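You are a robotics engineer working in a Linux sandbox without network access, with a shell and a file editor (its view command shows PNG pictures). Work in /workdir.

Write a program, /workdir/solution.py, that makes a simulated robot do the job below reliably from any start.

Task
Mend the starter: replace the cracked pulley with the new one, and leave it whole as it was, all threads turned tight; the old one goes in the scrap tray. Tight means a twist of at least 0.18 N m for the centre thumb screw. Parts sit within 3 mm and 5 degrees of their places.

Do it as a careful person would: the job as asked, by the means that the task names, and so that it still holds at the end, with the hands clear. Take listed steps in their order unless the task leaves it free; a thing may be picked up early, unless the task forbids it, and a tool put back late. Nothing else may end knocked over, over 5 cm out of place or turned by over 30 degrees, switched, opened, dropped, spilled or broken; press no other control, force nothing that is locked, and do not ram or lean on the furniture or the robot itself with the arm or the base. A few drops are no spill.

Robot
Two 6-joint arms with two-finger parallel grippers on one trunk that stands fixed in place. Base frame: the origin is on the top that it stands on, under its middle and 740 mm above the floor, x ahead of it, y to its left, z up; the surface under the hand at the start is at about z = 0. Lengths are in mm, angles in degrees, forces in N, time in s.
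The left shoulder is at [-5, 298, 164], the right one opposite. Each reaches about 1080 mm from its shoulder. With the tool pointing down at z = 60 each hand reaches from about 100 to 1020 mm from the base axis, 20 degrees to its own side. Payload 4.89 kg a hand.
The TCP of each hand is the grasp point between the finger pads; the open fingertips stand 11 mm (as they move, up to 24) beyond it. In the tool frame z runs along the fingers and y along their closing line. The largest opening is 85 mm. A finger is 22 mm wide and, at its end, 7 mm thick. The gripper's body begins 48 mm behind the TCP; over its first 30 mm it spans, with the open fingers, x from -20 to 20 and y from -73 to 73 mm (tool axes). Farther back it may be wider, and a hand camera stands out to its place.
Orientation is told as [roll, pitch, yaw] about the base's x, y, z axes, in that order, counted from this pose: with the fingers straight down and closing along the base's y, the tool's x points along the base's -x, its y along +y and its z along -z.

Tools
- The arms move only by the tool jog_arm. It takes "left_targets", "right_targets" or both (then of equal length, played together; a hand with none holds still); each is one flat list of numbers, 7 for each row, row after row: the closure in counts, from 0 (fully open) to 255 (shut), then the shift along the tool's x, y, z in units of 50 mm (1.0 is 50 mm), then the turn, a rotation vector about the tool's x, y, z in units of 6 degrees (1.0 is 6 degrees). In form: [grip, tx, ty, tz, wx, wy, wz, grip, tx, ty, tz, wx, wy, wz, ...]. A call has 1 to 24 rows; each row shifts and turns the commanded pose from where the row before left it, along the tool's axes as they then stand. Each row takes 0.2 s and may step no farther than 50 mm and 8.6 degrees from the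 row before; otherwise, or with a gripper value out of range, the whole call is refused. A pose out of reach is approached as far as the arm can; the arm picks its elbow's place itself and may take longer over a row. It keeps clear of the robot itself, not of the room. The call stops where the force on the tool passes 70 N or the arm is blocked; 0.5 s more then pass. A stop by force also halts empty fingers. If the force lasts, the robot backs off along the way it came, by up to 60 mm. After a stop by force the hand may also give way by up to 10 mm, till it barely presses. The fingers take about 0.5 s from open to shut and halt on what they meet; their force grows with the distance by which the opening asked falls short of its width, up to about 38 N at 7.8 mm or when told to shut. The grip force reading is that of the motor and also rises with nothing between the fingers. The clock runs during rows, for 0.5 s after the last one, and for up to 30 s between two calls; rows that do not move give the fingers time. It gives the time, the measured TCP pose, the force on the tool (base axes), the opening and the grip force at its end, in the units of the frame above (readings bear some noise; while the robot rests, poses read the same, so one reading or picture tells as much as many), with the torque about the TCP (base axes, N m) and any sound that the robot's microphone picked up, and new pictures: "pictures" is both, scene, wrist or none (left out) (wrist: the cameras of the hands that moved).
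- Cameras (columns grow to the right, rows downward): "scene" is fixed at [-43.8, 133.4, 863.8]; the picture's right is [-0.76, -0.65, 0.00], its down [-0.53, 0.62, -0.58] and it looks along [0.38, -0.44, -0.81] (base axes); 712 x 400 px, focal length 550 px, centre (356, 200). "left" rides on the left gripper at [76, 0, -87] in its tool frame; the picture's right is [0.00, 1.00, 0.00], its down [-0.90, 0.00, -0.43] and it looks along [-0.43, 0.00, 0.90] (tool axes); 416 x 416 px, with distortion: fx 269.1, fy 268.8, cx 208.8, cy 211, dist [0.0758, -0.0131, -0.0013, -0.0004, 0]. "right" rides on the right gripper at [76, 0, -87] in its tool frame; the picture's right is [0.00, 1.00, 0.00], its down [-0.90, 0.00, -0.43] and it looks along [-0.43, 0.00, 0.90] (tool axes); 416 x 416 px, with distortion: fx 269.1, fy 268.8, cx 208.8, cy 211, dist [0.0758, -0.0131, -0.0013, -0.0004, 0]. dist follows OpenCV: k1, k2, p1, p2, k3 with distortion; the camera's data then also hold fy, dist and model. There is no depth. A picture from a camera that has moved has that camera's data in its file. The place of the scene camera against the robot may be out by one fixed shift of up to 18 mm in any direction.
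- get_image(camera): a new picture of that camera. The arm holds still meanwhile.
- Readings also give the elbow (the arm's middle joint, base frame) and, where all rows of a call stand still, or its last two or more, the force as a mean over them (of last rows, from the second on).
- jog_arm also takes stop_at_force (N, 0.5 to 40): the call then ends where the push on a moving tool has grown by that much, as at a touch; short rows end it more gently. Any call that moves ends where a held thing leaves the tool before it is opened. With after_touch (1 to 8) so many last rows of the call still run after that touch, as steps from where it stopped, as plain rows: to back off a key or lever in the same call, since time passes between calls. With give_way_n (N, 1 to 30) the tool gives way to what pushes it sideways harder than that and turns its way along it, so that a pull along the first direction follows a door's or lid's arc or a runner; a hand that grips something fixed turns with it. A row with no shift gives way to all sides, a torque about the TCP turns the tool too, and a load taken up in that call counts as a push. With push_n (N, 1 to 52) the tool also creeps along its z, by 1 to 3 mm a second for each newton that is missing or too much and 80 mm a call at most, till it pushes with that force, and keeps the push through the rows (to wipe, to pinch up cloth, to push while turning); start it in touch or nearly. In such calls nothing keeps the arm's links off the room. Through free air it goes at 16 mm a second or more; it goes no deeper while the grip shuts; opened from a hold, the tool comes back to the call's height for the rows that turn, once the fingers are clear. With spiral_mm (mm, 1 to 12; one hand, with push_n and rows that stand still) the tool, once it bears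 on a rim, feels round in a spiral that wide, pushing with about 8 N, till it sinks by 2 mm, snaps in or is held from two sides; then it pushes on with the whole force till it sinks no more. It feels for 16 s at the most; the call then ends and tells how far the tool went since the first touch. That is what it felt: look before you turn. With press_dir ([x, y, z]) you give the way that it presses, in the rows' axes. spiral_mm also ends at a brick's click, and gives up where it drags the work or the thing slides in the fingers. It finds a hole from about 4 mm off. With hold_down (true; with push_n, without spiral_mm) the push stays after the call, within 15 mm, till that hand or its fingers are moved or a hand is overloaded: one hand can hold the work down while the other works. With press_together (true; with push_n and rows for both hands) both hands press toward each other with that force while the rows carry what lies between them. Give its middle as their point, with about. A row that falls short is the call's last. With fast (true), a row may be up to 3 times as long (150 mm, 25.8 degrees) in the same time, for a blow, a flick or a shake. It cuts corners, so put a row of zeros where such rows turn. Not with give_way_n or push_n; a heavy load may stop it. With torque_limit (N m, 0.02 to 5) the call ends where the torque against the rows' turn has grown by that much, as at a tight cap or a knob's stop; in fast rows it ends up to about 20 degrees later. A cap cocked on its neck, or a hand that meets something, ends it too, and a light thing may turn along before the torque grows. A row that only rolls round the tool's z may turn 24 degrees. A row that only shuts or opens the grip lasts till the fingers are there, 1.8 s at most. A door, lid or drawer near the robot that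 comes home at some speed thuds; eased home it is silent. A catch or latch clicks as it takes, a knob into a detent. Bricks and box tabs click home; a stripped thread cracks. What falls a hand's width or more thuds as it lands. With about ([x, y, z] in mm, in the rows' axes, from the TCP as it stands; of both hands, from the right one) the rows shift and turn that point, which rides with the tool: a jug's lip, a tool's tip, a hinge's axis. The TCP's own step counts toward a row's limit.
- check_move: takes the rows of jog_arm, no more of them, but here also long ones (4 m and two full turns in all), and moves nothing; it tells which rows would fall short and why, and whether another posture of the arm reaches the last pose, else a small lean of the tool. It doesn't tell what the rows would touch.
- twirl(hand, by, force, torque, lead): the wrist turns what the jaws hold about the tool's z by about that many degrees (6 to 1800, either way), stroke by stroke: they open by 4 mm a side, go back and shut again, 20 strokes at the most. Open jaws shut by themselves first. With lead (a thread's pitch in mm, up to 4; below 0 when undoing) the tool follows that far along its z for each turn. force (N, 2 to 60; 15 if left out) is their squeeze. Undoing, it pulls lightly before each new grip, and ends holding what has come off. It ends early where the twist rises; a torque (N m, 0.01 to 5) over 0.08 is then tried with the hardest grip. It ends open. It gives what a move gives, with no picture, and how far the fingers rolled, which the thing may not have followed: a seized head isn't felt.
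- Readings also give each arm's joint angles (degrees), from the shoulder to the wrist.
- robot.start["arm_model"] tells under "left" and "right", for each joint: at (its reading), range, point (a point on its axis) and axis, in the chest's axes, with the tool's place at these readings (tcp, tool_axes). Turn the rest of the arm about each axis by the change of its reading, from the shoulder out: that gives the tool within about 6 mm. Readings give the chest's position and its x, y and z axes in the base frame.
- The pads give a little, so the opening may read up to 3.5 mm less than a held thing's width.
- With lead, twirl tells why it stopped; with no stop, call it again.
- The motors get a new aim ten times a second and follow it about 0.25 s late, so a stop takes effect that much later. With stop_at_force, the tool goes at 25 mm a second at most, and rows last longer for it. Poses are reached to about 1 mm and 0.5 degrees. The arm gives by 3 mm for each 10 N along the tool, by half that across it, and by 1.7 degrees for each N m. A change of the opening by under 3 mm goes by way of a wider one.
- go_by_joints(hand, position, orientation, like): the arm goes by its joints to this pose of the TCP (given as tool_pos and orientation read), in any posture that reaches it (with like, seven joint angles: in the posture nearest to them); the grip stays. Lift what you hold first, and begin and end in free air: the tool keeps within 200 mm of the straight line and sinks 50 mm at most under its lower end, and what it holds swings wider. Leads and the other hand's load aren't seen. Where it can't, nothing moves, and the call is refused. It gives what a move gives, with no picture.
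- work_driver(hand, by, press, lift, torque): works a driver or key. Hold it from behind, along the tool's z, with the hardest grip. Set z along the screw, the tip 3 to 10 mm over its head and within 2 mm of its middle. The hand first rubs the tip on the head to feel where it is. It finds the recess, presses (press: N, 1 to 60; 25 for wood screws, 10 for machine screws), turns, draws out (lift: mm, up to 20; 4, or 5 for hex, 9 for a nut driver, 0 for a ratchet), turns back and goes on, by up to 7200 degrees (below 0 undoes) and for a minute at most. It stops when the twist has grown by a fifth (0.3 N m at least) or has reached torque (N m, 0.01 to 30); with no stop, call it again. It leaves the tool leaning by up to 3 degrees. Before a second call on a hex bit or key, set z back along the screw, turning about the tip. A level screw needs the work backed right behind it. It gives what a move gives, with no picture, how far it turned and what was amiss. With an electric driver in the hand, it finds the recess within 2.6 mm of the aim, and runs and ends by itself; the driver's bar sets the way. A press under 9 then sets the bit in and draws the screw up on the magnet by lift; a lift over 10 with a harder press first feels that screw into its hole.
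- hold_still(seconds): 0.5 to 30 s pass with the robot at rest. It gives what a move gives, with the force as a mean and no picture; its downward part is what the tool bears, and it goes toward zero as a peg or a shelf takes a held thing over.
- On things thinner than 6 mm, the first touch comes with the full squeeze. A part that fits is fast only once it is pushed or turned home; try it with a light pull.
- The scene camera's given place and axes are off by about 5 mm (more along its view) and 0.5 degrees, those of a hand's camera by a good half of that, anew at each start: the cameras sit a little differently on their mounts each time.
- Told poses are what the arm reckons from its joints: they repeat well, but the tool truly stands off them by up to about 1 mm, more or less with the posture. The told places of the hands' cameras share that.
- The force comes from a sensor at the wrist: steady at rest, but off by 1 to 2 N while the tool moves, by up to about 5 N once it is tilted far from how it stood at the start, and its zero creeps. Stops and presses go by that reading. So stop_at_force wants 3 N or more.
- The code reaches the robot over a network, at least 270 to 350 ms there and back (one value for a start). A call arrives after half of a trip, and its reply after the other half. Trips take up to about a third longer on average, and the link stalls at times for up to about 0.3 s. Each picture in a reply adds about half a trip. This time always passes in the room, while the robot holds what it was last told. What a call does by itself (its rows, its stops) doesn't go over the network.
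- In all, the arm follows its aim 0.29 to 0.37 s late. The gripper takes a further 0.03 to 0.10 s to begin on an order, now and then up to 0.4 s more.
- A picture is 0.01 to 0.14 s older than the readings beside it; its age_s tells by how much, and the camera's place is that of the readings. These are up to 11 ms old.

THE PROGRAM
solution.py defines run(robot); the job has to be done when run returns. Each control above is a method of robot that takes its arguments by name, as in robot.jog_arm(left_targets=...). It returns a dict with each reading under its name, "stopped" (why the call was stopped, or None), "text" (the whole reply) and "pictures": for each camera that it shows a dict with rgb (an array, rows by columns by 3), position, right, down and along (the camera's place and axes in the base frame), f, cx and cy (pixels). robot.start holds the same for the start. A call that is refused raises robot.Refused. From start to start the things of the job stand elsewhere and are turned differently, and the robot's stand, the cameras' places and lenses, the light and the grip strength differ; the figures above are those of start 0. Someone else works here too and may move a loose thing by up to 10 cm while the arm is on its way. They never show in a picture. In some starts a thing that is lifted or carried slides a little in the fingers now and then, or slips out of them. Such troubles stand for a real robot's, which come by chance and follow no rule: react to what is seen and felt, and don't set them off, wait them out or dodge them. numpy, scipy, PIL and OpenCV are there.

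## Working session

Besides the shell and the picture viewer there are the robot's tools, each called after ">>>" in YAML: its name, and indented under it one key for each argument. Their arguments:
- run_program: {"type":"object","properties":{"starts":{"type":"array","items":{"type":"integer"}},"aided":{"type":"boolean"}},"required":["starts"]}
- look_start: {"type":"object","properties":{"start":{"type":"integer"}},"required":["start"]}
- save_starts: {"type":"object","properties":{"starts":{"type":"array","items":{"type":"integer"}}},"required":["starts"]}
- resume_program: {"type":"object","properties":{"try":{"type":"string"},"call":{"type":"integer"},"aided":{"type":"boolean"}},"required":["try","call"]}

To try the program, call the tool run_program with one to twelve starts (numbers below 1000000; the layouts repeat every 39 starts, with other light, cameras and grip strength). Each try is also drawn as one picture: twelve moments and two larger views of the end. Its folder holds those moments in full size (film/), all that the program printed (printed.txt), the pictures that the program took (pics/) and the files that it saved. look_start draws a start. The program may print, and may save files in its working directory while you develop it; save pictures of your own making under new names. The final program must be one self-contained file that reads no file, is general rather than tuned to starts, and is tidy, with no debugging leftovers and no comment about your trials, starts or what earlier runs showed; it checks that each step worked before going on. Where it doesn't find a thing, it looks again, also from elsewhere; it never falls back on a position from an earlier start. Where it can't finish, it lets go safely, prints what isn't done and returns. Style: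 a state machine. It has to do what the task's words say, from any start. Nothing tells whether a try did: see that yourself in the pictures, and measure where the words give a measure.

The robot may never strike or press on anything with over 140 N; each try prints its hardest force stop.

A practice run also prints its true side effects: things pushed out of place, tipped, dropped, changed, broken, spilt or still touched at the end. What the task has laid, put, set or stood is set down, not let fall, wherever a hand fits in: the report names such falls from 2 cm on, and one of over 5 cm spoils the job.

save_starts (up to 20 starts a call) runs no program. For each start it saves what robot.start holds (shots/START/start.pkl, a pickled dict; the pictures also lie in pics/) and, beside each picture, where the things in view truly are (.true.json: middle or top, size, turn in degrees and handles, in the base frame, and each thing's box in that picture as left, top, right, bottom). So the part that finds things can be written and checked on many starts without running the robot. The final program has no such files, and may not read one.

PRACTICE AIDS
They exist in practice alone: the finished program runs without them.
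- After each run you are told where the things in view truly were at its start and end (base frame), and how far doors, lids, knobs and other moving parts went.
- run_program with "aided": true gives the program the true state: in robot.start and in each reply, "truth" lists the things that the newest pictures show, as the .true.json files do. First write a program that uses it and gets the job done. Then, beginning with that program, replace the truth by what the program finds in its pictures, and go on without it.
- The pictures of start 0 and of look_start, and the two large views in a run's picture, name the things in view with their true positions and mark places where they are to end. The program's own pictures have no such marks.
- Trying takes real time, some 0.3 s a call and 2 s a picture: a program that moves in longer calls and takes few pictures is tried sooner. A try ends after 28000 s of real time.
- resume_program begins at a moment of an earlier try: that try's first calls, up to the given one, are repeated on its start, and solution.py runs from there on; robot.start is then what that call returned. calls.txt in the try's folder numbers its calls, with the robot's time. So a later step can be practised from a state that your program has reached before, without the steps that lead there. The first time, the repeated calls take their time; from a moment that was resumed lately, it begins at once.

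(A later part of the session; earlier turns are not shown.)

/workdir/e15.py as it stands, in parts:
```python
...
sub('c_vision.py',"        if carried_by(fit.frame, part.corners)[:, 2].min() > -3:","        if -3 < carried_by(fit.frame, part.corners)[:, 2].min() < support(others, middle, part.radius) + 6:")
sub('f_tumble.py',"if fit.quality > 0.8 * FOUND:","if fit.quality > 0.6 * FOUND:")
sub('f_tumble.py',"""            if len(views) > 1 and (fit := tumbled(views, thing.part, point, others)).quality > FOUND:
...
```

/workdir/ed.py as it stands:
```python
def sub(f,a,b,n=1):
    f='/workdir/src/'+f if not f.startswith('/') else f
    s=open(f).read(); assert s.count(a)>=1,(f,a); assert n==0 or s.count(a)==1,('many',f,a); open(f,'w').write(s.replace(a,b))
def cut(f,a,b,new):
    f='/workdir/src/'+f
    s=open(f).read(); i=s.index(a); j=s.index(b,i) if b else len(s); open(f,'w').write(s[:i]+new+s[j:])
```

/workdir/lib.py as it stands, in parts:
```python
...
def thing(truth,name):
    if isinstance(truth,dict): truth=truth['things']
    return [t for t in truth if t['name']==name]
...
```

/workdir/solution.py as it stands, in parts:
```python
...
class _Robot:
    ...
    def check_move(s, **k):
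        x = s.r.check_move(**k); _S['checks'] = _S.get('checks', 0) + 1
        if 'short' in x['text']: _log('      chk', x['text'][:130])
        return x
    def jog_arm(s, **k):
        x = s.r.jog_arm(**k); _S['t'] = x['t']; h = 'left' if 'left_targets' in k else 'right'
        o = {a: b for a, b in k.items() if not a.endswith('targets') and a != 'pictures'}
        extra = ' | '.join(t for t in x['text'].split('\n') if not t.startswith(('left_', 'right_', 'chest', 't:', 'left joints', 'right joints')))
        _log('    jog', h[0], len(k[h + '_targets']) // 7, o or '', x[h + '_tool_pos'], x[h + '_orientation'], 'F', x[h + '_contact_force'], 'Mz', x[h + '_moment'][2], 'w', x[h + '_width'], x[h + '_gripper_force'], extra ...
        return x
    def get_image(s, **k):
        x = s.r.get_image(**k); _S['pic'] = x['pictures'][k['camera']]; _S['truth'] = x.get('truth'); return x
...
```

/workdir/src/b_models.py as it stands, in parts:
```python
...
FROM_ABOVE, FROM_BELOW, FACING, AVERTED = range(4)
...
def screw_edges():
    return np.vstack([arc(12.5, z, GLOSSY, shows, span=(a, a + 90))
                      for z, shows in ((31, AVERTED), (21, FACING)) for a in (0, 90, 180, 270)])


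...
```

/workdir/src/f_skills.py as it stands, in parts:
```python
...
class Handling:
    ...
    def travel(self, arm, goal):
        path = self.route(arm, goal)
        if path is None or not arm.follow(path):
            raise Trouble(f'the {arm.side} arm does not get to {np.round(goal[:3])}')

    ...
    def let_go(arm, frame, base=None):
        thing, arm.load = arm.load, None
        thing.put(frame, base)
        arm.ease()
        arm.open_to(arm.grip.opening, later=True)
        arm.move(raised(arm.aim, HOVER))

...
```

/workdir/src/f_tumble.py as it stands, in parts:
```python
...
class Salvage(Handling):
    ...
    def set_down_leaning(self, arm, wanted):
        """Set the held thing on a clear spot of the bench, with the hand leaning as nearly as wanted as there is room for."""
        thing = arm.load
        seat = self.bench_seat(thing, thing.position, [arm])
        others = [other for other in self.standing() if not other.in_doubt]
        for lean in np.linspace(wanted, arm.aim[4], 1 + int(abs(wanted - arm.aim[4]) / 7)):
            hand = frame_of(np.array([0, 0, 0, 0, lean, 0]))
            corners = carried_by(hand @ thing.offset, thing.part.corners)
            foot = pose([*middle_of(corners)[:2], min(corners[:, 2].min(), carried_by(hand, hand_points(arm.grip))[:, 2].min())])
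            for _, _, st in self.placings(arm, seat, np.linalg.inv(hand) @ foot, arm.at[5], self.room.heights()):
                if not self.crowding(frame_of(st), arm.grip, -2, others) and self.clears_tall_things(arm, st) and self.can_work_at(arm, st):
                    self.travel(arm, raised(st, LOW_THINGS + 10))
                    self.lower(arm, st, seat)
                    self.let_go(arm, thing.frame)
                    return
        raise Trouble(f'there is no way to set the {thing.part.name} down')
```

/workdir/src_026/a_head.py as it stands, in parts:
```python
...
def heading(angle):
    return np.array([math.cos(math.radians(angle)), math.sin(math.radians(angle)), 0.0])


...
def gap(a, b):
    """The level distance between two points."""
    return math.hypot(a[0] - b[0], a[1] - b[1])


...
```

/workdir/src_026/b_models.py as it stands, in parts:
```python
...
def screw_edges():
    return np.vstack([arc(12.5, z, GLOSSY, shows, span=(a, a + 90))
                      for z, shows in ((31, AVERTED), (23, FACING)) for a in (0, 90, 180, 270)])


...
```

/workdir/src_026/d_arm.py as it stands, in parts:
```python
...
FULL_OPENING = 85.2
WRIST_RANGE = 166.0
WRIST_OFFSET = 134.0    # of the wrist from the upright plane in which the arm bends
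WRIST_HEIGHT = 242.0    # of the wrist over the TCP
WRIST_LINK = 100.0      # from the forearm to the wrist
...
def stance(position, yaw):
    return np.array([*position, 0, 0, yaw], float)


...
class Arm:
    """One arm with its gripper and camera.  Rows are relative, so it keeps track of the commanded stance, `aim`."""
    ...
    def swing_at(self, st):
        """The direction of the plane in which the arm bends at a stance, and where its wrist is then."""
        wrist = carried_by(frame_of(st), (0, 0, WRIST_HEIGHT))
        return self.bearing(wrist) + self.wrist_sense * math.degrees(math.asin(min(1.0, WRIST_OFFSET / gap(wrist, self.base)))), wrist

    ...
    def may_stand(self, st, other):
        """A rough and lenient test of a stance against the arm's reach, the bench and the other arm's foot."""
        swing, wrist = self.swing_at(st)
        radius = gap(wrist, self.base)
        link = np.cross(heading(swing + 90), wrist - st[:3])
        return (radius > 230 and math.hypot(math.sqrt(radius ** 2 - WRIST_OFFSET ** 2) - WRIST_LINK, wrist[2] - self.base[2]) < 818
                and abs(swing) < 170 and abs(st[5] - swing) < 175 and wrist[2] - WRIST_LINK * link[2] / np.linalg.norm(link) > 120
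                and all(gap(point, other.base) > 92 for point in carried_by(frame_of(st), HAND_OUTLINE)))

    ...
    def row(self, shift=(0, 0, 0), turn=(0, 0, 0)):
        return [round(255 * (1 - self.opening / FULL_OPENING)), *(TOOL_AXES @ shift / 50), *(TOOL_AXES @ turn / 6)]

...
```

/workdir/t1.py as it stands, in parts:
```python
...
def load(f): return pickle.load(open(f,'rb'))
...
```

```bash
cd /workdir && cp -r src src_027 && python - <<'E'
from ed import *
sub('src/b_models.py', "((31, AVERTED), (21, FACING))", "((31, AVERTED), (23, FACING))")
E
ls runs | tail -20; sed -n 280,296p runs/*027*start21/calls.txt | cut -c1-400; grep -n "set down" -A8 -B8 runs/*027*start21/log.txt | tail -60 | cut -c1-260
```

```text
025_start23
025_start27
025_start3
025_start4
026_start0
026_start13
026_start17
026_start2
026_start21
026_start26
026_start7
026_start8
027_start0
027_start13
027_start17
027_start21
027_start26
027_start3
027_start7
027_start8
280 640.4 s jog_arm
281 642.2 s jog_arm
282 642.6 s check_move
283 643.0 s check_move
284 643.4 s check_move
285 647.7 s jog_arm
286 650.7 s jog_arm
287 653.1 s jog_arm
288 655.0 s jog_arm
289 655.4 s check_move
290 657.2 s jog_arm
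291 659.2 s check_move
292 660.1 s check_move
293 663.1 s jog_arm
294 663.5 s check_move
295 664.0 s check_move
296 664.3 s check_move
161- 352.7     jog l 20  [409.8, 47.3, 103.4] [0.1, -0.2, -55.0] F [0.1, -0.3, 0.2] Mz 0.02 w 84.7 0.1 
162- 352.7   look 27 left [409.9  46.9 103.2   0.   -0.3 -55. ]
163- 357.2     jog l 13  [386.7, -40.0, 103.2] [-0.1, -0.3, 25.1] F [-0.4, 0.5, 0.3] Mz 0.01 w 84.7 0.2 
164- 357.2   look 28 left [387.2 -40.2 103.2  -0.2  -0.2  25.1]
165- 360.7     jog l 8  [421.1, -73.3, 102.9] [0.2, -0.1, 65.0] F [-0.6, 0.7, -0.1] Mz 0.0 w 84.7 0.0 
166- 360.7   look 29 left [421.4 -73.7 103.    0.2  -0.   65. ]
--
179- 383.1     jog l 4 {'stop_at_force': 10} [436.9, -22.6, 44.3] [-0.1, 0.1, -136.8] F [0.1, 0.4, -0.5] Mz 0.01 w 25.5 31.7 
180- 383.1   NOTE picked w 25.5/25.6 lean 0 -> 65 in hand [-0.3  0.   5.7]
181- 383.1   spot thumb screw [415. -30.   0.]
182- 388.7     jog l 17  [403.4, -42.0, 81.7] [-0.2, 64.8, -135.1] F [-4.0, 0.1, 4.6] Mz -0.44 w 25.5 32.3 
183- 391.7     jog l 10 {'stop_at_force': 7} [403.2, -42.2, 37.4] [-0.2, 64.8, -135.1] F [-4.0, 0.8, 4.0] Mz -0.49 w 25.5 31.8 
184- 393.9     jog l 6 {'stop_at_force': 4} [403.8, -42.5, 33.2] [-0.1, 64.8, -135.1] F [-3.2, 0.7, 4.8] Mz -0.42 w 25.5 32.3 stopped in row 6 (left hand): the force on the tool changed by as much as was asked; the commanded pose now lies on the row's line, as
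185- 393.9   lower True over -0.4 miss [ 0.9 -0.4 -0.4 -0.1 -0.2 -0. ]
186- 395.7     jog l 3  [403.8, -42.2, 78.4] [-0.2, 64.8, -135.1] F [-3.8, 0.2, 3.2] Mz -0.43 w 35.7 0.0 
187: 395.7   NOTE set down [ 403.8  -42.2   78.4   -0.1   64.8 -135. ]
188- 395.7   end right_fallen cpu 0.6
189- 395.7 STATE find_fallen
190- 400.0     jog l 12  [464.7, 19.1, 101.2] [0.3, 0.2, -135.1] F [-0.4, 0.1, -0.2] Mz 0.0 w 84.7 0.0 
191- 400.0   look 31 left [ 464.9   19.   101.     0.3    0.2 -135.1]
192- 405.0     jog l 15  [374.9, 26.7, 100.7] [0.2, -0.1, -54.9] F [0.0, -0.1, -0.1] Mz -0.02 w 84.7 0.1 
193- 405.0   look 32 left [375.3  26.7 100.9   0.1  -0.1 -54.9]
194- 409.5     jog l 13  [352.4, -60.2, 100.2] [0.3, 0.0, 25.0] F [-0.5, 0.7, -0.3] Mz 0.0 w 84.7 0.0 
195- 409.5   look 33 left [352.6 -60.5 100.4   0.2   0.1  25. ]
--
287- 591.1   hold thumb screw [-0.2  0.1  5.8] yaw 180.0
288- 593.0     jog l 4 {'stop_at_force': 10} [472.9, -39.6, 38.0] [0.3, 0.0, -161.0] F [-0.1, 1.2, -0.1] Mz -0.01 w 26.1 28.4 
289- 593.0   NOTE picked w 26.1/25.6 lean -0 -> 67 in hand [-0.2  0.   4.1]
290- 593.0   spot thumb screw [445. -15.   0.]
291- 598.3     jog l 16  [437.0, -22.1, 69.8] [-0.3, 66.9, -135.1] F [-4.0, 0.1, 3.9] Mz -0.45 w 26.1 29.0 
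292- 601.1     jog l 10 {'stop_at_force': 7} [437.4, -22.6, 35.9] [-0.2, 66.8, -135.0] F [-4.3, 0.2, 4.3] Mz -0.47 w 26.1 29.0 stopped in row 9 (left hand): the force on the tool changed by as much as was asked; the commanded pose now lies on the row's line, a
293- 601.1   lower False over 14.4 miss [ 0.1  0.1 14.4 -0.1 -0.2  0.1]
294- 602.9     jog l 3  [436.7, -22.5, 81.0] [0.1, 67.0, -134.9] F [-3.9, 0.3, 3.5] Mz -0.46 w 35.1 0.0 
295: 602.9   NOTE set down [ 436.7  -22.5   81.     0.    67.  -135. ]
296- 602.9   end right_fallen cpu 3.0
297- 602.9 STATE find_fallen
298- 608.7     jog l 20  [410.3, 47.5, 103.2] [0.3, -0.1, -55.0] F [-0.2, 0.1, 0.2] Mz 0.01 w 84.7 0.1 
299- 608.7   look 55 left [410.4  47.4 103.2   0.2  -0.1 -55. ]
300- 613.3     jog l 13  [387.2, -39.1, 103.1] [0.0, -0.4, 25.1] F [-0.3, 1.3, 0.2] Mz 0.01 w 84.7 0.1 
301- 613.3   look 56 left [387.3 -39.2 103.2  -0.   -0.3  25.1]
302- 616.8     jog l 8  [421.2, -72.7, 102.9] [0.0, 0.1, 65.1] F [0.0, 0.3, 0.3] Mz 0.02 w 84.7 0.1 
303- 616.8   look 57 left [421.3 -73.  102.5  -0.    0.2  65.1]
--
316- 642.2     jog l 4 {'stop_at_force': 10} [448.0, -5.9, 42.9] [0.1, -14.9, -145.6] F [1.1, -0.2, -0.9] Mz -0.02 w 25.5 28.6 
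317- 642.2   NOTE picked w 25.5/25.6 lean -15 -> 67 in hand [0.3 0.  5.9]
318- 642.2   spot thumb screw [420. -25.   0.]
319- 647.7     jog l 16  [405.0, -33.8, 81.4] [-0.1, 67.0, -150.1] F [-4.8, 1.2, 4.6] Mz -0.54 w 25.5 29.1 
320- 650.7     jog l 10 {'stop_at_force': 7} [405.1, -33.7, 38.0] [-0.1, 67.0, -150.0] F [-4.3, 1.3, 4.8] Mz -0.5 w 25.5 28.2 
321- 653.1     jog l 6 {'stop_at_force': 4} [405.0, -33.9, 33.3] [-0.1, 67.0, -150.0] F [-4.1, 1.3, 5.2] Mz -0.51 w 25.5 28.4 stopped in row 6 (left hand): the force on the tool changed by as much as was asked; the commanded pose now lies on the row's line, as
322- 653.1   lower True over -0.3 miss [-0.4 -0.5 -0.3 -0.   0.   0.1]
323- 655.0     jog l 3  [405.0, -33.6, 78.3] [-0.1, 67.0, -150.1] F [-3.9, 1.2, 4.4] Mz -0.48 w 35.1 0.0 
324: 655.0   NOTE set down [ 405.   -33.6   78.3   -0.    67.  -150. ]
325- 655.0   end right_fallen cpu 0.9
326- 655.0 STATE find_fallen
327- 657.2     jog l 18  [510.5, -123.9, 111.1] [78.3, 58.8, -73.9] F [88.0, -8.0, 60.7] Mz -1.12 w 24.9 0.0 the left forearm leant on something, up to 665 N | hardest press of base, trunk or arm so far: 624 N | stops so far: 1, the hardest at 226 N | stopped 
328- 657.2       chk left hand would fall short: row 2, 3, 4, 5 (row 2: the arm would meet the robot's body; short by 31.0 mm and 0.0 degrees; another 
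329- 663.1     jog l 24  [673.8, -160.3, 136.7] [85.5, 7.4, -57.9] F [12.4, -17.7, 11.6] Mz 0.69 w 47.3 0.1 left hand out of reach, approached as far as the arm can: row 1 (row 1: joint 5 at its end (1 is at the shoulder); short by 40.0 mm and 0.0 degrees) | t
330- 663.1       chk left hand would fall short: row 1, 2, 3, 4, 5, 6, 7, 8 (row 1: joint 5 at its end (1 is at the shoulder); short by 46.0 mm and 0.0
331- 663.1       chk left hand would fall short: row 1, 2, 3, 4, 5, 6, 7, 8 (row 1: joint 5 at its end (1 is at the shoulder); short by 46.0 mm and 0.0
332- 663.1       chk left hand would fall short: row 1, 2, 3, 4, 5, 6 (row 1: joint 5 at its end (1 is at the shoulder); short by 58.0 mm and 0.0 degreTraceback (most recent call last):
  File "<stdin>", line 2, in <module>
  File "/workdir/ed.py", line 3, in sub
    s=open(f).read(); assert s.count(a)>=1,(f,a); assert n==0 or s.count(a)==1,('many',f,a); open(f,'w').write(s.replace(a,b))
      ~~~~^^^
FileNotFoundError: [Errno 2] No such file or directory: '/workdir/src/src/b_models.py'
```

```bash
cd /workdir && python - <<'E'
from ed import *
sub('b_models.py', "((31, AVERTED), (21, FACING))", "((31, AVERTED), (23, FACING))")
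E
cat src/a_head.py src/b_models.py src/c_vision.py src/d_arm.py > solution.py; cat >> solution.py <<'E'

def run(robot):
    print({k: v for k, v in robot.start.items() if k.startswith('left_')})
    arm = Arm(robot, 'left')
    print(arm.at, arm.swing_at(arm.at))
    arm.opening = FULL_OPENING
    goal = np.array([410.3, 47.5, 103.2, 0, 0, -55])
    for path in ([goal], [np.array([405,-33.6,103,0,0,-150])], [np.array([405,-33.6,103,0,50,-150])], [np.array([405,-33.6,78.3,0,60,-150])]):
        rows = sum(arm.rows(path, 48, 8.4), [])
        print(robot.check_move(left_targets=[float(v) for r in rows for v in r])['text'])
    print(robot.check_move(left_targets=[float(v) for v in arm.row()])['text'])
    arm.opening = 36
    x = robot.jog_arm(left_targets=[float(v) for v in arm.row()], pictures='none'); print(x['text'])
    arm.opening = FULL_OPENING
    x = robot.jog_arm(left_targets=[float(v) for v in arm.row()], pictures='none'); print(x['text'])
E
python - <<'E'
import pickle,glob
s=pickle.load(open(glob.glob('/workdir/shots/*/start.pkl')[0],'rb'))
import pprint; pprint.pprint(s['arm_model']['left'])
E
grep -n "657.2" runs/027_start21/log.txt | cut -c1-700
```

```text
{'at': [37.96, 19.04, 0.0, 81.64, 100.72, 89.99, 37.92],
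 'axis': [[0.0, 0.0, -1.0],
          [0.6151, 0.7884, 0.0],
          [0.0, 0.0, 0.0],
          [0.6151, 0.7884, 0.0],
          [-0.6151, -0.7884, 0.0],
          [0.7884, -0.6151, 0.0008],
          [-0.0005, 0.0006, 1.0]],
 'point': [[60.0, 420.0, 0.0],
           [-24.9, 311.2, 0.0],
           [-24.9, 311.2, 0.0],
           [165.0, 329.2, 401.8],
           [468.7, 92.2, 329.1],
           [390.6, -7.9, 329.1],
           [469.5, -69.5, 229.2]],
 'range': [[-170.0, 170.0],
           [-95.0, 112.0],
           [0.0, 0.0],
           [2.0, 164.0],
           [-66.0, 273.0],
           [-170.0, 170.0],
           [-175.0, 175.0]],
 'slides': [False, False, False, False, False, False, False],
 'tcp': [469.6, -69.5, 87.2],
 'tool_axes': [[-1.0, 0.0007, -0.0005],
               [0.0007, 1.0, -0.0006],
               [0.0005, -0.0006, -1.0]]}
327: 657.2     jog l 18  [510.5, -123.9, 111.1] [78.3, 58.8, -73.9] F [88.0, -8.0, 60.7] Mz -1.12 w 24.9 0.0 the left forearm leant on something, up to 665 N | hardest press of base, trunk or arm so far: 624 N | stops so far: 1, the hardest at 226 N | stopped in row 1 (left hand): the force on the tool passe
328: 657.2       chk left hand would fall short: row 2, 3, 4, 5 (row 2: the arm would meet the robot's body; short by 31.0 mm and 0.0 degrees; another 
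```

>>> resume_program:
  try: "027_start21"
  call: 288

```text
start 21: the program crashed; ended at 655 s after 0 calls; force stops 0; side effects: none; picture: runs/028_start21/film.png
truly, at the start (base frame, mm): recoil starter housing middle [305.0, -320.0, 24.0], turned -90.0 degrees; new pulley middle [199.0, -113.0, 16.0], turned 137.0 degrees; friction plate middle [315.0, -320.0, 47.0], turned -90.0 degrees; centre thumb screw middle [315.0, -320.0, 50.0], turned -90.0 degrees; cracked pulley middle [315.0, -320.0, 28.0], turned -90.0 degrees; scrap top [310.0, -540.0, 4.0], turned -90.0 degrees; screw stand middle [395.0, -130.0, 10.0], turned -90.0 degrees; case thumb nut middle [429.0, 75.0, 8.0], turned -90.0 degrees; leaflet middle [570.0, -364.0, 133.0], turned -96.0 degrees; case thumb nut middle [367.0, 75.0, 8.0], turned -90.0 degrees; case thumb nut middle [305.0, 75.0, 8.0], turned -90.0 degrees; scrap tray middle [310.0, -540.0, 14.0], turned -90.0 degrees; gear case cover middle [412.0, 227.0, 22.0], turned -90.0 degrees
truly, at the end (base frame, mm): recoil starter housing middle [305.0, -321.0, 24.0], turned -90.0 degrees; friction plate middle [315.0, -321.0, 47.0], turned -90.0 degrees; cracked pulley middle [315.0, -321.0, 28.0], turned -90.0 degrees; scrap top [310.0, -540.0, 4.0], turned -90.0 degrees; screw stand middle [395.0, -131.0, 10.0], turned -90.0 degrees; case thumb nut middle [429.0, 75.0, 8.0], turned -90.0 degrees; case thumb nut middle [367.0, 75.0, 8.0], turned -90.0 degrees; gear case cover middle [412.0, 227.0, 22.0], turned -90.0 degrees; leaflet middle [591.0, -366.0, 133.0], turned -101.0 degrees
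{'left_tool_pos': [405.0, -33.7, 78.3], 'left_orientation': [-0.1, 67.0, -150.1], 'left_contact_force': [-3.9, 1.2, 4.4], 'left_moment': [-0.47, 0.37, -0.48], 'left_width': 35.1, 'left_gripper_force': 0.1, 'left_joint angles': [61.7, 36.4, 0.0, 109.9, 142.2, 156.9, -85.7], 'left_elbow': [172.9, 194.9, 506.2]}
Traceback (most recent call last):
  File "solution.py", line 803, in run
    arm = Arm(robot, 'left')
  File "solution.py", line 659, in __init__
    self.camera_to_hand, self.looks = np.linalg.inv(camera_frame(robot.start['pictures'][side])) @ self.frame, 0
                                                                 ~~~~~~~~~~~~~~~~~~~~~~~^^^^^^
KeyError: 'left'
```

```bash
cd /workdir && cat src/a_head.py src/b_models.py src/c_vision.py src/d_arm.py > solution.py; cat >> solution.py <<'E'

def run(robot):
    robot.start['pictures'] = robot.get_image(camera='left')['pictures']
    arm = Arm(robot, 'left')
    print(arm.at, arm.swing_at(arm.at))
    arm.opening = FULL_OPENING
    goal = np.array([410.3, 47.5, 103.2, 0, 0, -55])
    for path in ([goal], [np.array([405,-33.6,103,0,0,-150])], [np.array([405,-33.6,103,0,50,-150])], [np.array([405,-33.6,78.3,0,60,-150])]):
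        rows = sum(arm.rows(path, 48, 8.4), [])
        print(robot.check_move(left_targets=[float(v) for r in rows for v in r])['text'])
    print(robot.check_move(left_targets=[float(v) for v in arm.row()])['text'])
    rows = [arm.row()] * 2 + sum(arm.rows([goal], 48, 8.4), [])
    for row in rows:
        x = robot.jog_arm(left_targets=[float(v) for v in row], pictures='none'); print(x['left_tool_pos'], x['left_orientation'], x['left_joint angles'], x['stopped'], x['text'][-300:] if x['stopped'] or 'reach' in x['text'] else '')
        if x['stopped']: break
E
grep -n "657.2" runs/027_start21/log.txt | cut -c1-900; cat runs/027_start21/printed.txt | head -40 | cut -c1-300; ls runs/027_start21 | head -30
```

```text
327: 657.2     jog l 18  [510.5, -123.9, 111.1] [78.3, 58.8, -73.9] F [88.0, -8.0, 60.7] Mz -1.12 w 24.9 0.0 the left forearm leant on something, up to 665 N | hardest press of base, trunk or arm so far: 624 N | stops so far: 1, the hardest at 226 N | stopped in row 1 (left hand): the force on the tool passe
328: 657.2       chk left hand would fall short: row 2, 3, 4, 5 (row 2: the arm would meet the robot's body; short by 31.0 mm and 0.0 degrees; another 
stow_screw: the thumb screw slipped out of the fingers
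right_fallen: the thumb screw slipped out of the fingers
stow_screw: the thumb screw slipped out of the fingers
find_fallen: the thumb screw is not to be found
find_fallen: the thumb screw is not to be found
find_fallen: the thumb screw is not to be found
find_fallen: the thumb screw is not to be found
find_fallen: the thumb screw is not to be found
find_fallen: the thumb screw is not to be found
Not done: fitting the new pulley; fitting the pawls; closing the starter and tightening its screw; putting the old pulley in the scrap tray
calls.txt
film
film.png
log.txt
pics
printed.txt
room.pkl
solution.py
v001.pkl
v002.pkl
v003.pkl
v004.pkl
v005.pkl
v006.pkl
v007.pkl
v008.pkl
v009.pkl
v010.pkl
v011.pkl
v012.pkl
v013.pkl
v014.pkl
v015.pkl
v016.pkl
v017.pkl
v018.pkl
v019.pkl
v020.pkl
v021.pkl
v022.pkl
```

>>> resume_program:
  try: "027_start21"
  call: 288

```text
start 21: the program ran to its end; ended at 661 s after 7 calls; force stops 1, the hardest at 219 N; side effects: rs block was pushed out of place; rs scrap was pushed out of place; pressed on deep bench with the arm or base; pressed on rs mat with the arm or base; picture: runs/029_start21/film.png
truly, at the start (base frame, mm): recoil starter housing middle [305.0, -320.0, 24.0], turned -90.0 degrees; new pulley middle [199.0, -113.0, 16.0], turned 137.0 degrees; friction plate middle [315.0, -320.0, 47.0], turned -90.0 degrees; centre thumb screw middle [315.0, -320.0, 50.0], turned -90.0 degrees; cracked pulley middle [315.0, -320.0, 28.0], turned -90.0 degrees; scrap top [310.0, -540.0, 4.0], turned -90.0 degrees; screw stand middle [395.0, -130.0, 10.0], turned -90.0 degrees; case thumb nut middle [429.0, 75.0, 8.0], turned -90.0 degrees; leaflet middle [570.0, -364.0, 133.0], turned -96.0 degrees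; case thumb nut middle [367.0, 75.0, 8.0], turned -90.0 degrees; case thumb nut middle [305.0, 75.0, 8.0], turned -90.0 degrees; scrap tray middle [310.0, -540.0, 14.0], turned -90.0 degrees; gear case cover middle [412.0, 227.0, 22.0], turned -90.0 degrees
truly, at the end (base frame, mm): recoil starter housing middle [379.0, -484.0, 21.0], turned -102.0 degrees; new pulley middle [378.0, -379.0, 23.0], turned -149.0 degrees; friction plate middle [388.0, -486.0, 44.0], turned -113.0 degrees; centre thumb screw middle [424.0, -21.0, 9.0], turned -29.0 degrees; cracked pulley middle [389.0, -485.0, 25.0], turned -103.0 degrees; scrap top [304.0, -591.0, 4.0], turned -116.0 degrees; screw stand middle [538.0, -105.0, 10.0], turned -114.0 degrees; leaflet middle [628.0, -387.0, 133.0], turned -97.0 degrees; case thumb nut middle [429.0, 75.0, 8.0], turned -90.0 degrees; case thumb nut middle [367.0, 75.0, 8.0], turned -90.0 degrees
[ 4.05000000e+02 -3.37000000e+01  7.83000000e+01 -4.96368256e-02
  6.70000187e+01 -1.50033811e+02] (-61.70331605163642, array([ 212.09903524, -145.11019447,  172.85678908]))
every row is in reach
every row is in reach
every row is in reach
every row is in reach
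every row is in reach
[508.8, -151.5, 157.8] [87.7, 49.7, -70.4] [60.2, 65.4, 0.0, 69.5, 213.6, 171.3, -128.7] stopped in row 1 (left hand): the force on the tool passed its limit at 219 N (the readings are from after the stop); the commanded pose is now the measured one ], [-0.0002, 1.0, -0.0016], [-0.0044, 0.0016, 1.0]]
hardest press of base, trunk or arm so far: 519 N
stops so far: 1, the hardest at 219 N
stopped in row 1 (left hand): the force on the tool passed its limit at 219 N (the readings are from after the stop); the commanded pose is now the measured one
```

```bash
cd /workdir && cat src/a_head.py src/b_models.py src/c_vision.py src/d_arm.py > solution.py; cat >> solution.py <<'E'

def run(robot):
    robot.start['pictures'] = robot.get_image(camera='left')['pictures']
    arm = Arm(robot, 'left')
    for opening in (36, 36, 36, 45, 55, 65, 75, 85.2):
        arm.opening = opening
        x = robot.jog_arm(left_targets=[float(v) for v in arm.row()], pictures='none'); print(opening, x['left_tool_pos'], x['left_orientation'], x['left_joint angles'], x['stopped'], x['text'][-300:] if x['stopped'] or 'reach' in x['text'] else '')
        if x['stopped']: break
E
```

```text
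(no output)
```

>>> resume_program:
  try: "027_start21"
  call: 288

```text
start 21: the program ran to its end; ended at 665 s after 7 calls; force stops 1, the hardest at 414 N; side effects: rs block was pushed out of place; pressed on deep bench with the arm or base; picture: runs/030_start21/film.png
truly, at the start (base frame, mm): recoil starter housing middle [305.0, -320.0, 24.0], turned -90.0 degrees; new pulley middle [199.0, -113.0, 16.0], turned 137.0 degrees; friction plate middle [315.0, -320.0, 47.0], turned -90.0 degrees; centre thumb screw middle [315.0, -320.0, 50.0], turned -90.0 degrees; cracked pulley middle [315.0, -320.0, 28.0], turned -90.0 degrees; scrap top [310.0, -540.0, 4.0], turned -90.0 degrees; screw stand middle [395.0, -130.0, 10.0], turned -90.0 degrees; case thumb nut middle [429.0, 75.0, 8.0], turned -90.0 degrees; leaflet middle [570.0, -364.0, 133.0], turned -96.0 degrees; case thumb nut middle [367.0, 75.0, 8.0], turned -90.0 degrees; case thumb nut middle [305.0, 75.0, 8.0], turned -90.0 degrees; scrap tray middle [310.0, -540.0, 14.0], turned -90.0 degrees; gear case cover middle [412.0, 227.0, 22.0], turned -90.0 degrees
truly, at the end (base frame, mm): recoil starter housing middle [305.0, -321.0, 24.0], turned -90.0 degrees; new pulley middle [255.0, -169.0, 16.0], turned 137.0 degrees; friction plate middle [315.0, -321.0, 47.0], turned -90.0 degrees; centre thumb screw middle [424.0, -21.0, 9.0], turned -29.0 degrees; cracked pulley middle [315.0, -321.0, 28.0], turned -90.0 degrees; scrap top [310.0, -540.0, 4.0], turned -90.0 degrees; screw stand middle [461.0, -173.0, 14.0], turned -149.0 degrees; case thumb nut middle [429.0, 75.0, 8.0], turned -90.0 degrees; case thumb nut middle [367.0, 75.0, 8.0], turned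 -90.0 degrees; leaflet middle [591.0, -366.0, 133.0], turned -101.0 degrees; gear case cover middle [412.0, 227.0, 22.0], turned -90.0 degrees
36 [405.0, -33.7, 78.3] [-0.1, 67.0, -150.0] [61.7, 36.4, 0.0, 109.8, 142.2, 156.9, -85.6] None 
36 [405.0, -33.7, 78.3] [-0.1, 67.0, -150.0] [61.7, 36.4, 0.0, 109.8, 142.2, 156.9, -85.6] None 
36 [405.0, -33.7, 78.3] [-0.1, 67.0, -150.0] [61.7, 36.4, 0.0, 109.8, 142.2, 156.9, -85.6] None 
45 [405.0, -33.8, 78.2] [-0.1, 67.0, -150.0] [61.7, 36.4, 0.0, 109.8, 142.2, 156.9, -85.6] None 
55 [405.0, -33.8, 78.2] [-0.1, 67.0, -150.0] [61.7, 36.4, 0.0, 109.8, 142.2, 156.9, -85.6] None 
65 [494.1, -108.4, 99.9] [80.3, 50.2, -71.4] [59.5, 57.3, 0.0, 89.0, 181.4, 172.4, -86.0] stopped in row 1 (left hand): the force on the tool passed its limit at 414 N (the readings are from after the stop); the commanded pose is now the measured one 6], [0.0004, 1.0, -0.0012], [-0.0006, 0.0012, 1.0]]
hardest press of base, trunk or arm so far: 570 N
stops so far: 1, the hardest at 414 N
stopped in row 1 (left hand): the force on the tool passed its limit at 414 N (the readings are from after the stop); the commanded pose is now the measured one
```

```bash
cd /workdir && python - <<'E'
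from ed import *
sub('d_arm.py', '''        """A rough and lenient test of a stance against the arm's reach, the bench and the other arm's foot."""
        swing, wrist = self.swing_at(st)
        radius = gap(wrist, self.base)
        link = np.cross(heading(swing + 90), wrist - st[:3])
        return (radius > 230 and math.hypot(math.sqrt(radius ** 2 - WRIST_OFFSET ** 2) - WRIST_LINK, wrist[2] - self.base[2]) < 818
                and abs(swing) < 170 and abs(st[5] - swing) < 175 and wrist[2] - WRIST_LINK * link[2] / np.linalg.norm(link) > 120
''', '''        """A rough test of a stance against the arm's reach, its own forearm, the bench and the other arm's foot."""
        swing, wrist = self.swing_at(st)
        radius = gap(wrist, self.base)
        link = np.cross(heading(swing + 90), wrist - st[:3])
        return (radius > 230 and math.hypot(math.sqrt(radius ** 2 - WRIST_OFFSET ** 2) - WRIST_LINK, wrist[2] - self.base[2]) < 818
                and abs(swing) < 170 and abs(st[5] - swing) < 175
                and np.linalg.norm(link) > WRIST_HEIGHT * math.cos(math.radians(WRIST_BEND))
                and wrist[2] - WRIST_LINK * link[2] / np.linalg.norm(link) > 120
''')
sub('d_arm.py', '''WRIST_OFFSET = 134.0 ''', '''WRIST_BEND = 48.0       # the most that the hand may lean across the arm; beyond it the fingers near the forearm
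WRIST_OFFSET = 134.0 ''')
sub('f_tumble.py', '''                    self.let_go(arm, thing.frame)
''', '''                    self.let_go(arm, thing.frame)
                    self.travel(arm, stance([*st[:2], 100], st[5]))
''')
E
cat pw.py u.py sc4.py; python s.py 027 7 13 0 3 | cut -c1-220 | head -150
```

```text
from u import *
import re,ast
from multiprocessing import Pool
def cases(run='023',name='pawl'):
    out=[]
    for f in sorted(glob.glob(f'/workdir/runs/{run}_start*/log.txt')):
        L=open(f).read().split('\n')
        for i,l in enumerate(L):
            if 'TUMBLE '+name in l and ('NOTE ready' in L[i+1]) and '{' in l:
                w=l.split(); out.append(dict(run=f.split('/')[-2],first=int(w[3]),last=int(w[4]),near=np.array(w[5:8],float),t=ast.literal_eval(l[l.find('{'):])))
    return out
def outl(v,part,fr,k,h):
    im=draw(v,[(LOOSE_PAWL,fr)],k=k,crop=(carried_by(fr,PAWL.middle),h)); return im
RESTS=[nudged(nudged(np.eye(4),[0,0,0,r,0,0]),[0,0,0,0,0,a]) for r,a in ((0,12),(180,12),(90,9.4),(-90,15.4))]
def att(views,fr):
    mid=carried_by(fr,PAWL.middle); ax=carried_by(fr,(20,-5.9,5))-carried_by(fr,(-6,1,5))
    fits=[]
    for rest in RESTS:
        for end in (0,180):
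            axes=pose(mid,direction_of(ax)+end)
            start=nudged(axes@rest,[*-PAWL.middle,0,0,0])
            fits.append(refine(views,LOOSE_PAWL,start,(3,3,3,0,0,15),axes,reaches=(5,4,3,2,2)))
    return fits
def one(c):
    vs=[V(c['run'],n) for n in range(c['first'],c['last']+1)]
    others=[(p,f) for p,f in vs[0].things]
    fit=tumbled(vs,PAWL,c['near'],others); t0=time.time()
    fits=att(vs,fit.frame); b=max(range(8),key=lambda i:fits[i].quality)
    return '%-12s %3d T%3d z%d est%3.0f | %s -> %d %s err %s %.1fs'%(c['run'],c['last'],c['t']['tilt'],c['t']['centre'][2],tilt_of(fit.frame),' '.join('%2.0f'%(100*f.quality) for f in fits),b,['flat','flip','A','B'][b//2],np.round(carried_by(fits[b].frame,PAWL.middle)-c['t']['centre'],1),time.time()-t0),[outl(v,PAWL,fits[b].frame,4,24) for v in vs]
if __name__=='__main__':
    cv2.setNumThreads(1)
    R=Pool(2).map(one,cases()); print('\n'.join(r[0] for r in R)); sheet(sum([r[1] for r in R[::4]],[]),8)
"""offline helpers for vNNN.pkl"""
import pickle,time,sys,glob
for f in ('a_head','b_models','c_vision'): exec(open(f'/workdir/src/{f}.py').read())
np.set_printoptions(suppress=True,linewidth=200,precision=2)
PARTS={p.name:p for p in list(globals().values()) if isinstance(p,Part)}
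def V(run,n):
    d=pickle.load(open(f'/workdir/runs/{run}/v{n:03d}.pkl','rb'))
    held=None if d['held'] is None else (PARTS[d['held'][0]],d['held'][1])
    v=View(d['pic'],d['bench'],d['mount'],d['hand'],d['width'],held); v.rgb=d['pic']['rgb']; v.truth=d['truth'] or []; v.things=[(PARTS[a],b) for a,b in d['things']]; v.tag=f'{run} {n}'
    return v
def draw(v,items,k=3,crop=None,gamma=1.0):
    rgb=(255*(v.rgb/255.)**gamma).astype(np.uint8)
    im=cv2.resize(rgb[:,:,::-1],None,fx=k,fy=k,interpolation=cv2.INTER_CUBIC)
    for part,fr in items:
        rows=v.showing(part,fr)
        if not len(rows): continue
        px,ac,st=v.edges_near(rows,fr,2); uv=v.project(carried_by(fr,rows[:,:3])); ok=(st>EDGE_STRENGTH)&(np.linalg.norm(px-uv,axis=1)<0.9)
        for p,o in zip(uv,ok): cv2.circle(im,tuple(np.round(((p+.5)*k-.5)*16).astype(int)),18,(0,255,0) if o else (255,0,255),-1,cv2.LINE_AA,4)
    if crop is not None:
        c,h=crop
        if len(c)==3: c=v.project(np.array(c,float))
        im=cv2.copyMakeBorder(im,600,600,600,600,cv2.BORDER_CONSTANT); x,y=int(np.clip(c[0],0,416)*k)+600,int(np.clip(c[1],0,416)*k)+600; h=int(h*k); im=im[y-h:y+h,x-h:x+h].copy()
    cv2.putText(im,v.tag,(3,12),0,0.4,(0,255,255),1)
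    return im
def sheet(ims,cols,out='/workdir/v/a.png'):
    h=max(i.shape[0] for i in ims); w=max(i.shape[1] for i in ims)
    ims=[cv2.copyMakeBorder(i,0,h-i.shape[0],0,w-i.shape[1],cv2.BORDER_CONSTANT) for i in ims]
    while len(ims)%cols: ims.append(ims[0]*0)
    cv2.imwrite(out,np.vstack([np.hstack(ims[i:i+cols]) for i in range(0,len(ims),cols)]))
from u import *
from pw import cases
from multiprocessing import Pool
PARTS2=dict(s=SCREW,p=PAWL)
def one(c):
    part=PARTS2[c['part']]
    vs=[V(c['run'],n) for n in range(c['first'],c['last']+1)]
    fit=tumbled(vs,part,c['near'],vs[0].things); t0=time.time()
    r=at_rest(vs,part,fit.frame,c['near']); box=(0,0,15.5) if part is SCREW else PAWL.middle
    e=lambda f: np.round(carried_by(f,box)-c['t']['centre'],1)
    return '%-12s %3d T%3d z%2d | q%.2f est%4.0f %-20s | q%.2f -> %5.1f err %s %.1fs'%(c['run'],c['last'],c['t']['tilt'],c['t']['centre'][2],fit.quality,tilt_of(fit.frame),e(fit.frame),r.quality,tilt_of(r.frame),e(r.frame),time.time()-t0)
if __name__=='__main__':
    cv2.setNumThreads(1)
    C=[dict(c,part='s') for c in cases('023','thumb')+cases('026','thumb')]
    T=dict(centre=[314,-320,56],tilt=0)
    C+=[dict(run='026_start21',first=15,last=18,near=np.array([314.,-319,71]),t=T,part='s'),dict(run='026_start21',first=32,last=35,near=np.array([315.,-320,66]),t=T,part='s'),dict(run='026_start21',first=19,last=22,near=np.array([196.,-102,13]),t=T,part='s')]
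    C+=[dict(c,part='p') for c in cases('025','pawl')]
    print('\n'.join(Pool(2).map(one,C)))
== start0 t=466 chk 0 last stow_screw
    156 induced drop of thumb screw u 0.64 [ 317.7 -257.7 93.8 -0.1 -0.1 -178.3]
    161 T:stow_screw the thumb screw slipped out of the fingers
    222 rest q0.40 tilt 65 ERR [ -17.9 -189.3 -2.5] T0
    240 rest q0.28 tilt 90 ERR [ -6.3 -98.3 30. ] T0
    263 rest q0.15 tilt 65 ERR [-1.8 10.5 -2.2] T0
    263 ready False tilt 41
    263   loc thumb_screw v25 q0.45 [ 312.7 -250.2 12.3] tilt 41 ERR [-4.3 7.8 -3.7] {[317, -258, 16], T0}
    278 picked w 23.6/25.6 lean 0 -> 41 in hand [0.2 0. 6. ]
    290 set down [ 280.8 -240.2 86.3 0.2 41. -60. ]
    308 rest q0.66 tilt 65 ERR [ 0.5 0.5 -0.1] T65
    308 ready False tilt 65
    308   loc thumb_screw v29 q0.62 [ 273.6 -239. 10.2] tilt 66 ERR [0.6 2. 1.2] {[273, -241, 9], T65}
    328 picked w 25.6/25.6 lean 30 -> -35 in hand [-0.1 0. 5.9]
    340 set down [ 266.8 -214.8 86.3 0.1 -35. -74.9]
    359 rest q0.96 tilt 0 ERR [ 0. 1.4 -0.5] T0
    359 ready True tilt 0 0.75/0.50 0.17/0.50 0.20/0.38 0.85/0.50 0.72/0.50
    359   loc thumb_screw v33 q0.51 [ 264.1 -224.6 20.3] tilt 27 ERR [-6.9 0.4 4.3] {[271, -225, 16], T0}
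    375 induced drop of thumb screw u 0.03 [ 270.9 -223.9 80.9 -0. 0. 85.1]
    378 T:stow_screw the thumb screw slipped out of the fingers
    440 rest q0.96 tilt 0 ERR [-0.2 1. -0.3] T0
    440 ready True tilt 0 0.38/0.26 0.68/0.50 0.78/0.50 0.20/0.50 0.80/0.50
    440   loc thumb_screw v42 q0.44 [ 268. -226.1 15.9] tilt 0 ERR [-3. -1.1 -0.1] {[271, -225, 16], T0}
    457 slide thumb q1.00 [ 1.2  0.1 -2.9] tilt 0.3 ERR [1.2 1.9] z-2.7 yaw 0.0 tilt 0
    464 stow_screw wiggle
    466 reached remove_plate
== start3 t=719 chk 42 last give_up
    177 induced drop of thumb screw u 0.28 [ 236.9 -368.9 101.5 0. -0. -142.2]
    180 T:stow_screw the thumb screw slipped out of the fingers
    246 rest q0.76 tilt 180 ERR [ 0.8 -0.3 0.7] T180
    246 ready False tilt 180
    246   loc thumb_screw v18 q0.85 [ 203.2 -304.5 24.3] tilt 180 ERR [0.2 0.5 8.3] {[203, -305, 16], T180}
    262 picked w 25.5/25.6 lean 0 -> 67 in hand [0.2 0. 3.2]
    272 T:right_fallen the thumb screw slipped out of the fingers
    324 rest q0.83 tilt 180 ERR [-0.1 -1. 0.4] T180
    324 ready False tilt 180
    324   loc thumb_screw v26 q0.88 [ 204.3 -305. 23.6] tilt 180 ERR [-0.7 -1. 7.6] {[205, -304, 16], T180}
    340 picked w 25.5/25.6 lean 0 -> 67 in hand [0.4 0. 3.2]
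    359 set down [ 232.9 -271.8 70.1 0.3 59.4 45.1]
    380 rest q0.74 tilt 180 ERR [-0.2 -0. 0.7] T180
    380 ready False tilt 180
    380   loc thumb_screw v30 q0.87 [ 211. -301.8 24.1] tilt 180 ERR [-0. 0.2 8.1] {[211, -302, 16], T180}
    402 picked w 26.0/25.6 lean -0 -> 67 in hand [-0. 0. 3.3]
    421 set down [ 233.3 -272. 69.4 0.1 59.6 45.2]
    442 rest q0.80 tilt 180 ERR [ 0.3 -0.5 0.5] T180
    442 ready False tilt 180
    442   loc thumb_screw v34 q0.97 [ 210.4 -299.3 24.2] tilt 180 ERR [ 0.4 -0.3 8.2] {[210, -299, 16], T180}
    464 picked w 26.0/25.6 lean 0 -> 67 in hand [0.3 0. 3.1]
    484 set down [ 232.5 -272. 69.8 -0.1 59.6 45.2]
    504 rest q0.83 tilt 180 ERR [ 0. -0.4 0.4] T180
    504 ready False tilt 180
    504   loc thumb_screw v38 q14 [ 201.7 -296.7 24.2] tilt 180 ERR [-0.3 -0.7 8.2] {[202, -296, 16], T180}
    528 picked w 25.5/25.6 lean -0 -> 67 in hand [-0.1 -0. 3.7]
    542 set down [ 214.2 -248.1 69.2 0. 59.5 -165. ]
    561 rest q0.79 tilt 180 ERR [ 0.6 -0.5 0.4] T180
    561 ready False tilt 180
    561   loc thumb_screw v42 q18 [ 242.2 -241.2 24.1] tilt 180 ERR [ 0.2 -1.2 8.1] {[242, -240, 16], T180}
    580 picked w 26.0/25.6 lean -0 -> 67 in hand [-0. 0. 4.5]
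    592 set down [ 214.6 -247.7 69.3 0.1 59.7 -165.2]
    611 rest q0.81 tilt 180 ERR [0.6 0.1 0.6] T180
    611 ready False tilt 180
    611   loc thumb_screw v46 q18 [ 251.5 -244.6 23.8] tilt 180 ERR [ 0.5 -0.6 7.8] {[251, -244, 16], T180}
    630 picked w 25.5/25.6 lean 0 -> 67 in hand [-0.1 0. 4.6]
    642 set down [ 215. -247.6 69.4 0.4 59.5 -164.5]
    661 rest q0.85 tilt 180 ERR [ 0.6 -0.4 0.2] T180
    661 ready False tilt 180
    661   loc thumb_screw v50 q1.10 [ 242.4 -240.7 24. ] tilt 180 ERR [ 0.4 -0.7 8. ] {[242, -240, 16], T180}
    680 picked w 25.5/25.6 lean 0 -> 67 in hand [-0.2 0. 4.8]
    692 set down [ 215.3 -248.2 68.6 0.2 59.3 -164.8]
    711 rest q0.79 tilt 180 ERR [0.5 0.2 0.3] T180
    711 ready False tilt 180
    711   loc thumb_screw v54 q18 [ 249.2 -243.1 23.9] tilt 180 ERR [ 0.2 -0.1 7.9] {[249, -243, 16], T180}
== start7 t=642 chk 0 last give_up
    159 induced drop of thumb screw u 0.33 [ 341.9 -258.1 100.6 0. -0.1 -173.2]
    164 T:stow_screw the thumb screw slipped out of the fingers
    237 rest q0.21 tilt 0 ERR [ 3.2 -5.2 11.4] T64
    237 ready False tilt 36
    237   loc thumb_screw v18 q0.40 [ 302.1 -233.9 19.7] tilt 36 ERR [ 6.1 -0.9 7.7] {[296, -233, 12], T64}
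    253 T:right_fallen the fingers did not close on the thumb screw
    279 rest q0.23 tilt 65 ERR [ 3.6 -4.9 3. ] T64
    279 ready False tilt 38
    279   loc thumb_screw v22 q0.44 [ 302.2 -232.4 19.7] tilt 38 ERR [6.2 0.6 7.7] {[296, -233, 12], T64}
    294 T:right_fallen the fingers did not close on the thumb screw
    319 rest q0.22 tilt 65 ERR [ 3. -5.8 2.5] T65
    319 ready False tilt 47
    319   loc thumb_screw v26 q0.37 [ 303.5 -230.9 19.2] tilt 47 ERR [7.5 1.1 7.2] {[296, -232, 12], T65}
    334 T:right_fallen the fingers did not close on the thumb screw
    349 rest q0.20 tilt 0 ERR [16.3 1.8 2. ] T65
    408 rest q0.23 tilt 65 ERR [ -32.6 -107.1 21.1] T65
    423 rest q0.16 tilt 90 ERR [ -54. -169. 4.3] T65
    444 rest q0.29 tilt 65 ERR [ 5.9 -118.3 42.8] T65
    503 find_fallen ol passed its limit at 70 N (the readings are from after the stop); the commanded pose is now the measured one
    534 rest q0.21 tilt 0 ERR [3.8 5.9 8.1] T65
    534 ready False tilt 36
    534   loc thumb_screw v56 q0.44 [ 302.5 -232.7 19.2] tilt 36 ERR [ 6.5 -0.7 7.2] {[296, -232, 12], T65}
    555 T:right_fallen the fingers did not close on the thumb screw
    580 rest q0.22 tilt 0 ERR [13. 0.7 0.7] T65
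    580 ready False tilt 41
    580   loc thumb_screw v60 q0.41 [ 302.7 -232.4 19.2] tilt 41 ERR [ 6.7 -0.4 7.2] {[296, -232, 12], T65}
    598 T:right_fallen the fingers did not close on the thumb screw
    624 rest q0.23 tilt 90 ERR [ 1.1 1.8 16.6] T65
    624 ready False tilt 42
    624   loc thumb_screw v64 q0.45 [ 302.9 -235. 20. ] tilt 42 ERR [ 6.9 -3. 8. ] {[296, -232, 12], T65}
    638 T:right_fallen the fingers met something on their way down
== start13 t=2055 chk 26 last give_up
    147 induced drop of thumb screw u 0.49 [ 353. -230. 97.9 -0. 0.1 -172.3]
    151 T:stow_screw the thumb screw slipped out of the fingers
    225 rest q0.31 tilt 90 ERR [-151.5 77.2 -7.3] T0
    260 T:find_fallen the thumb screw is not to be found
    260   loc thumb_screw v25 q0.16 [-3.8 35. 14.2] tilt 41 ERR [-355.8 265. -4.8] {[352, -230, 19], T0}
    332 rest q0.07 tilt 90 ERR [ 23.4 -184.3 -4.2] T0
    346 rest q0.00 tilt 51 ERR [ 24. -177.5 -8.4] T0
    420 rest q0.00 tilt 56 ERR [ 1.4 9.4 25. ] T0
    448 rest q0.20 tilt 0 ERR [-51. 300.1 -1. ] T0
    448 T:find_fallen the thumb screw is not to be found
    448   loc thumb_screw v50 q0.10 [304.1 65.1 14.7] tilt 18 ERR [-47.9 295.1 -4.3] {[352, -230, 19], T0}
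    518 rest q0.00 tilt 0 ERR [141.4 99.7 24.5] T0
    543 rest q0.38 tilt 65 ERR [-150.2 83.1 3.4] T0
    565 rest q0.27 tilt 65 ERR [ -15.2 -125.3 45.4] T0
    600 T:find_fallen the thumb screw is not to be found
    600   loc thumb_screw v73 q07 [ 233.1 -222.3 13.4] tilt 47 ERR [-118.9 7.7 -5.6] {[352, -230, 19], T0}
    692 rest q0.19 tilt 0 ERR [-99.1 -94.4 38. ] T0
    721 rest q0.33 tilt 90 ERR [-155.4 85. 12.1] T0
    746 rest q0.28 tilt 0 ERR [ -0.9 -145. 14.1] T0
    836 rest q0.66 tilt 0 ERR [-0.3 0.1 -0.8] T0
    836 ready False tilt 0
    836   loc thumb_screw v100 q0.15 [ 348.4 -227.7 14.2] tilt 22 ERR [-3.6 2.3 -4.8] {[352, -230, 19], T0}
    854 picked w 25.8/25.6 lean 0 -> 0 in hand [0.2 0. 5.2]
    864 set down [ 325.2 -185.2 90.2 0.2 0. 60. ]
    880 rest q0.90 tilt 0 ERR [ 0. 0.4 -0.4] T0
    880 ready True tilt 0 0.21/0.30 0.72/0.50 0.33/0.50 0.62/0.50 0.36/0.28
    880   loc thumb_screw v104 q0.51 [ 322.5 -185.3 15.6] tilt 0 ERR [-2.5 -0.3 -0.4] {[325, -185, 16], T0}
    896 induced drop of thumb screw u 0.71 [ 372. -149.7 88.6 0.1 0.1 -91.9]
    900 T:stow_screw the thumb screw slipped out of the fingers
    967 rest q0.84 tilt 180 ERR [0.2 0.6 0.4] T180
    967 ready False tilt 180
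    967   loc thumb_screw v113 q19 [ 326.8 -149.4 23.6] tilt 180 ERR [-0.2 0.6 7.6] {[327, -150, 16], T180}
    984 picked w 25.8/25.6 lean -0 -> 67 in hand [-0.6 0. 4.1]
    991 T:right_fallen the thumb screw slipped out of the fingers
    1052 rest q0.81 tilt 180 ERR [-0.6 0.7 0.4] T180
    1052 ready False tilt 180
    1052   loc thumb_screw v121 q17 [ 346.3 -154.8 23.5] tilt 180 ERR [-0.7 0.2 7.5] {[347, -155, 16], T180}
    1070 picked w 25.5/25.6 lean -0 -> 67 in hand [-0.1 0. 4.5]
    1084 set down [ 301.2 -164.7 67.7 0.2 59.6 -149.7]
    1100 rest q0.84 tilt 180 ERR [-0.2 0.8 0.8] T180
    1100 ready False tilt 180
    1100   loc thumb_screw v125 q17 [ 327.8 -150.3 23.7] tilt 180 ERR [-0.2 0.7 7.7] {[328, -151, 16], T180}
    1118 picked w 25.5/25.6 lean -0 -> 67 in hand [0.2 0. 4.5]
    1136 set down [ 300.8 -165.8 67.1 0. 66.9 -150. ]
    1153 rest q0.70 tilt 65 ERR [-0.3 0.1 -0.3] T65
```

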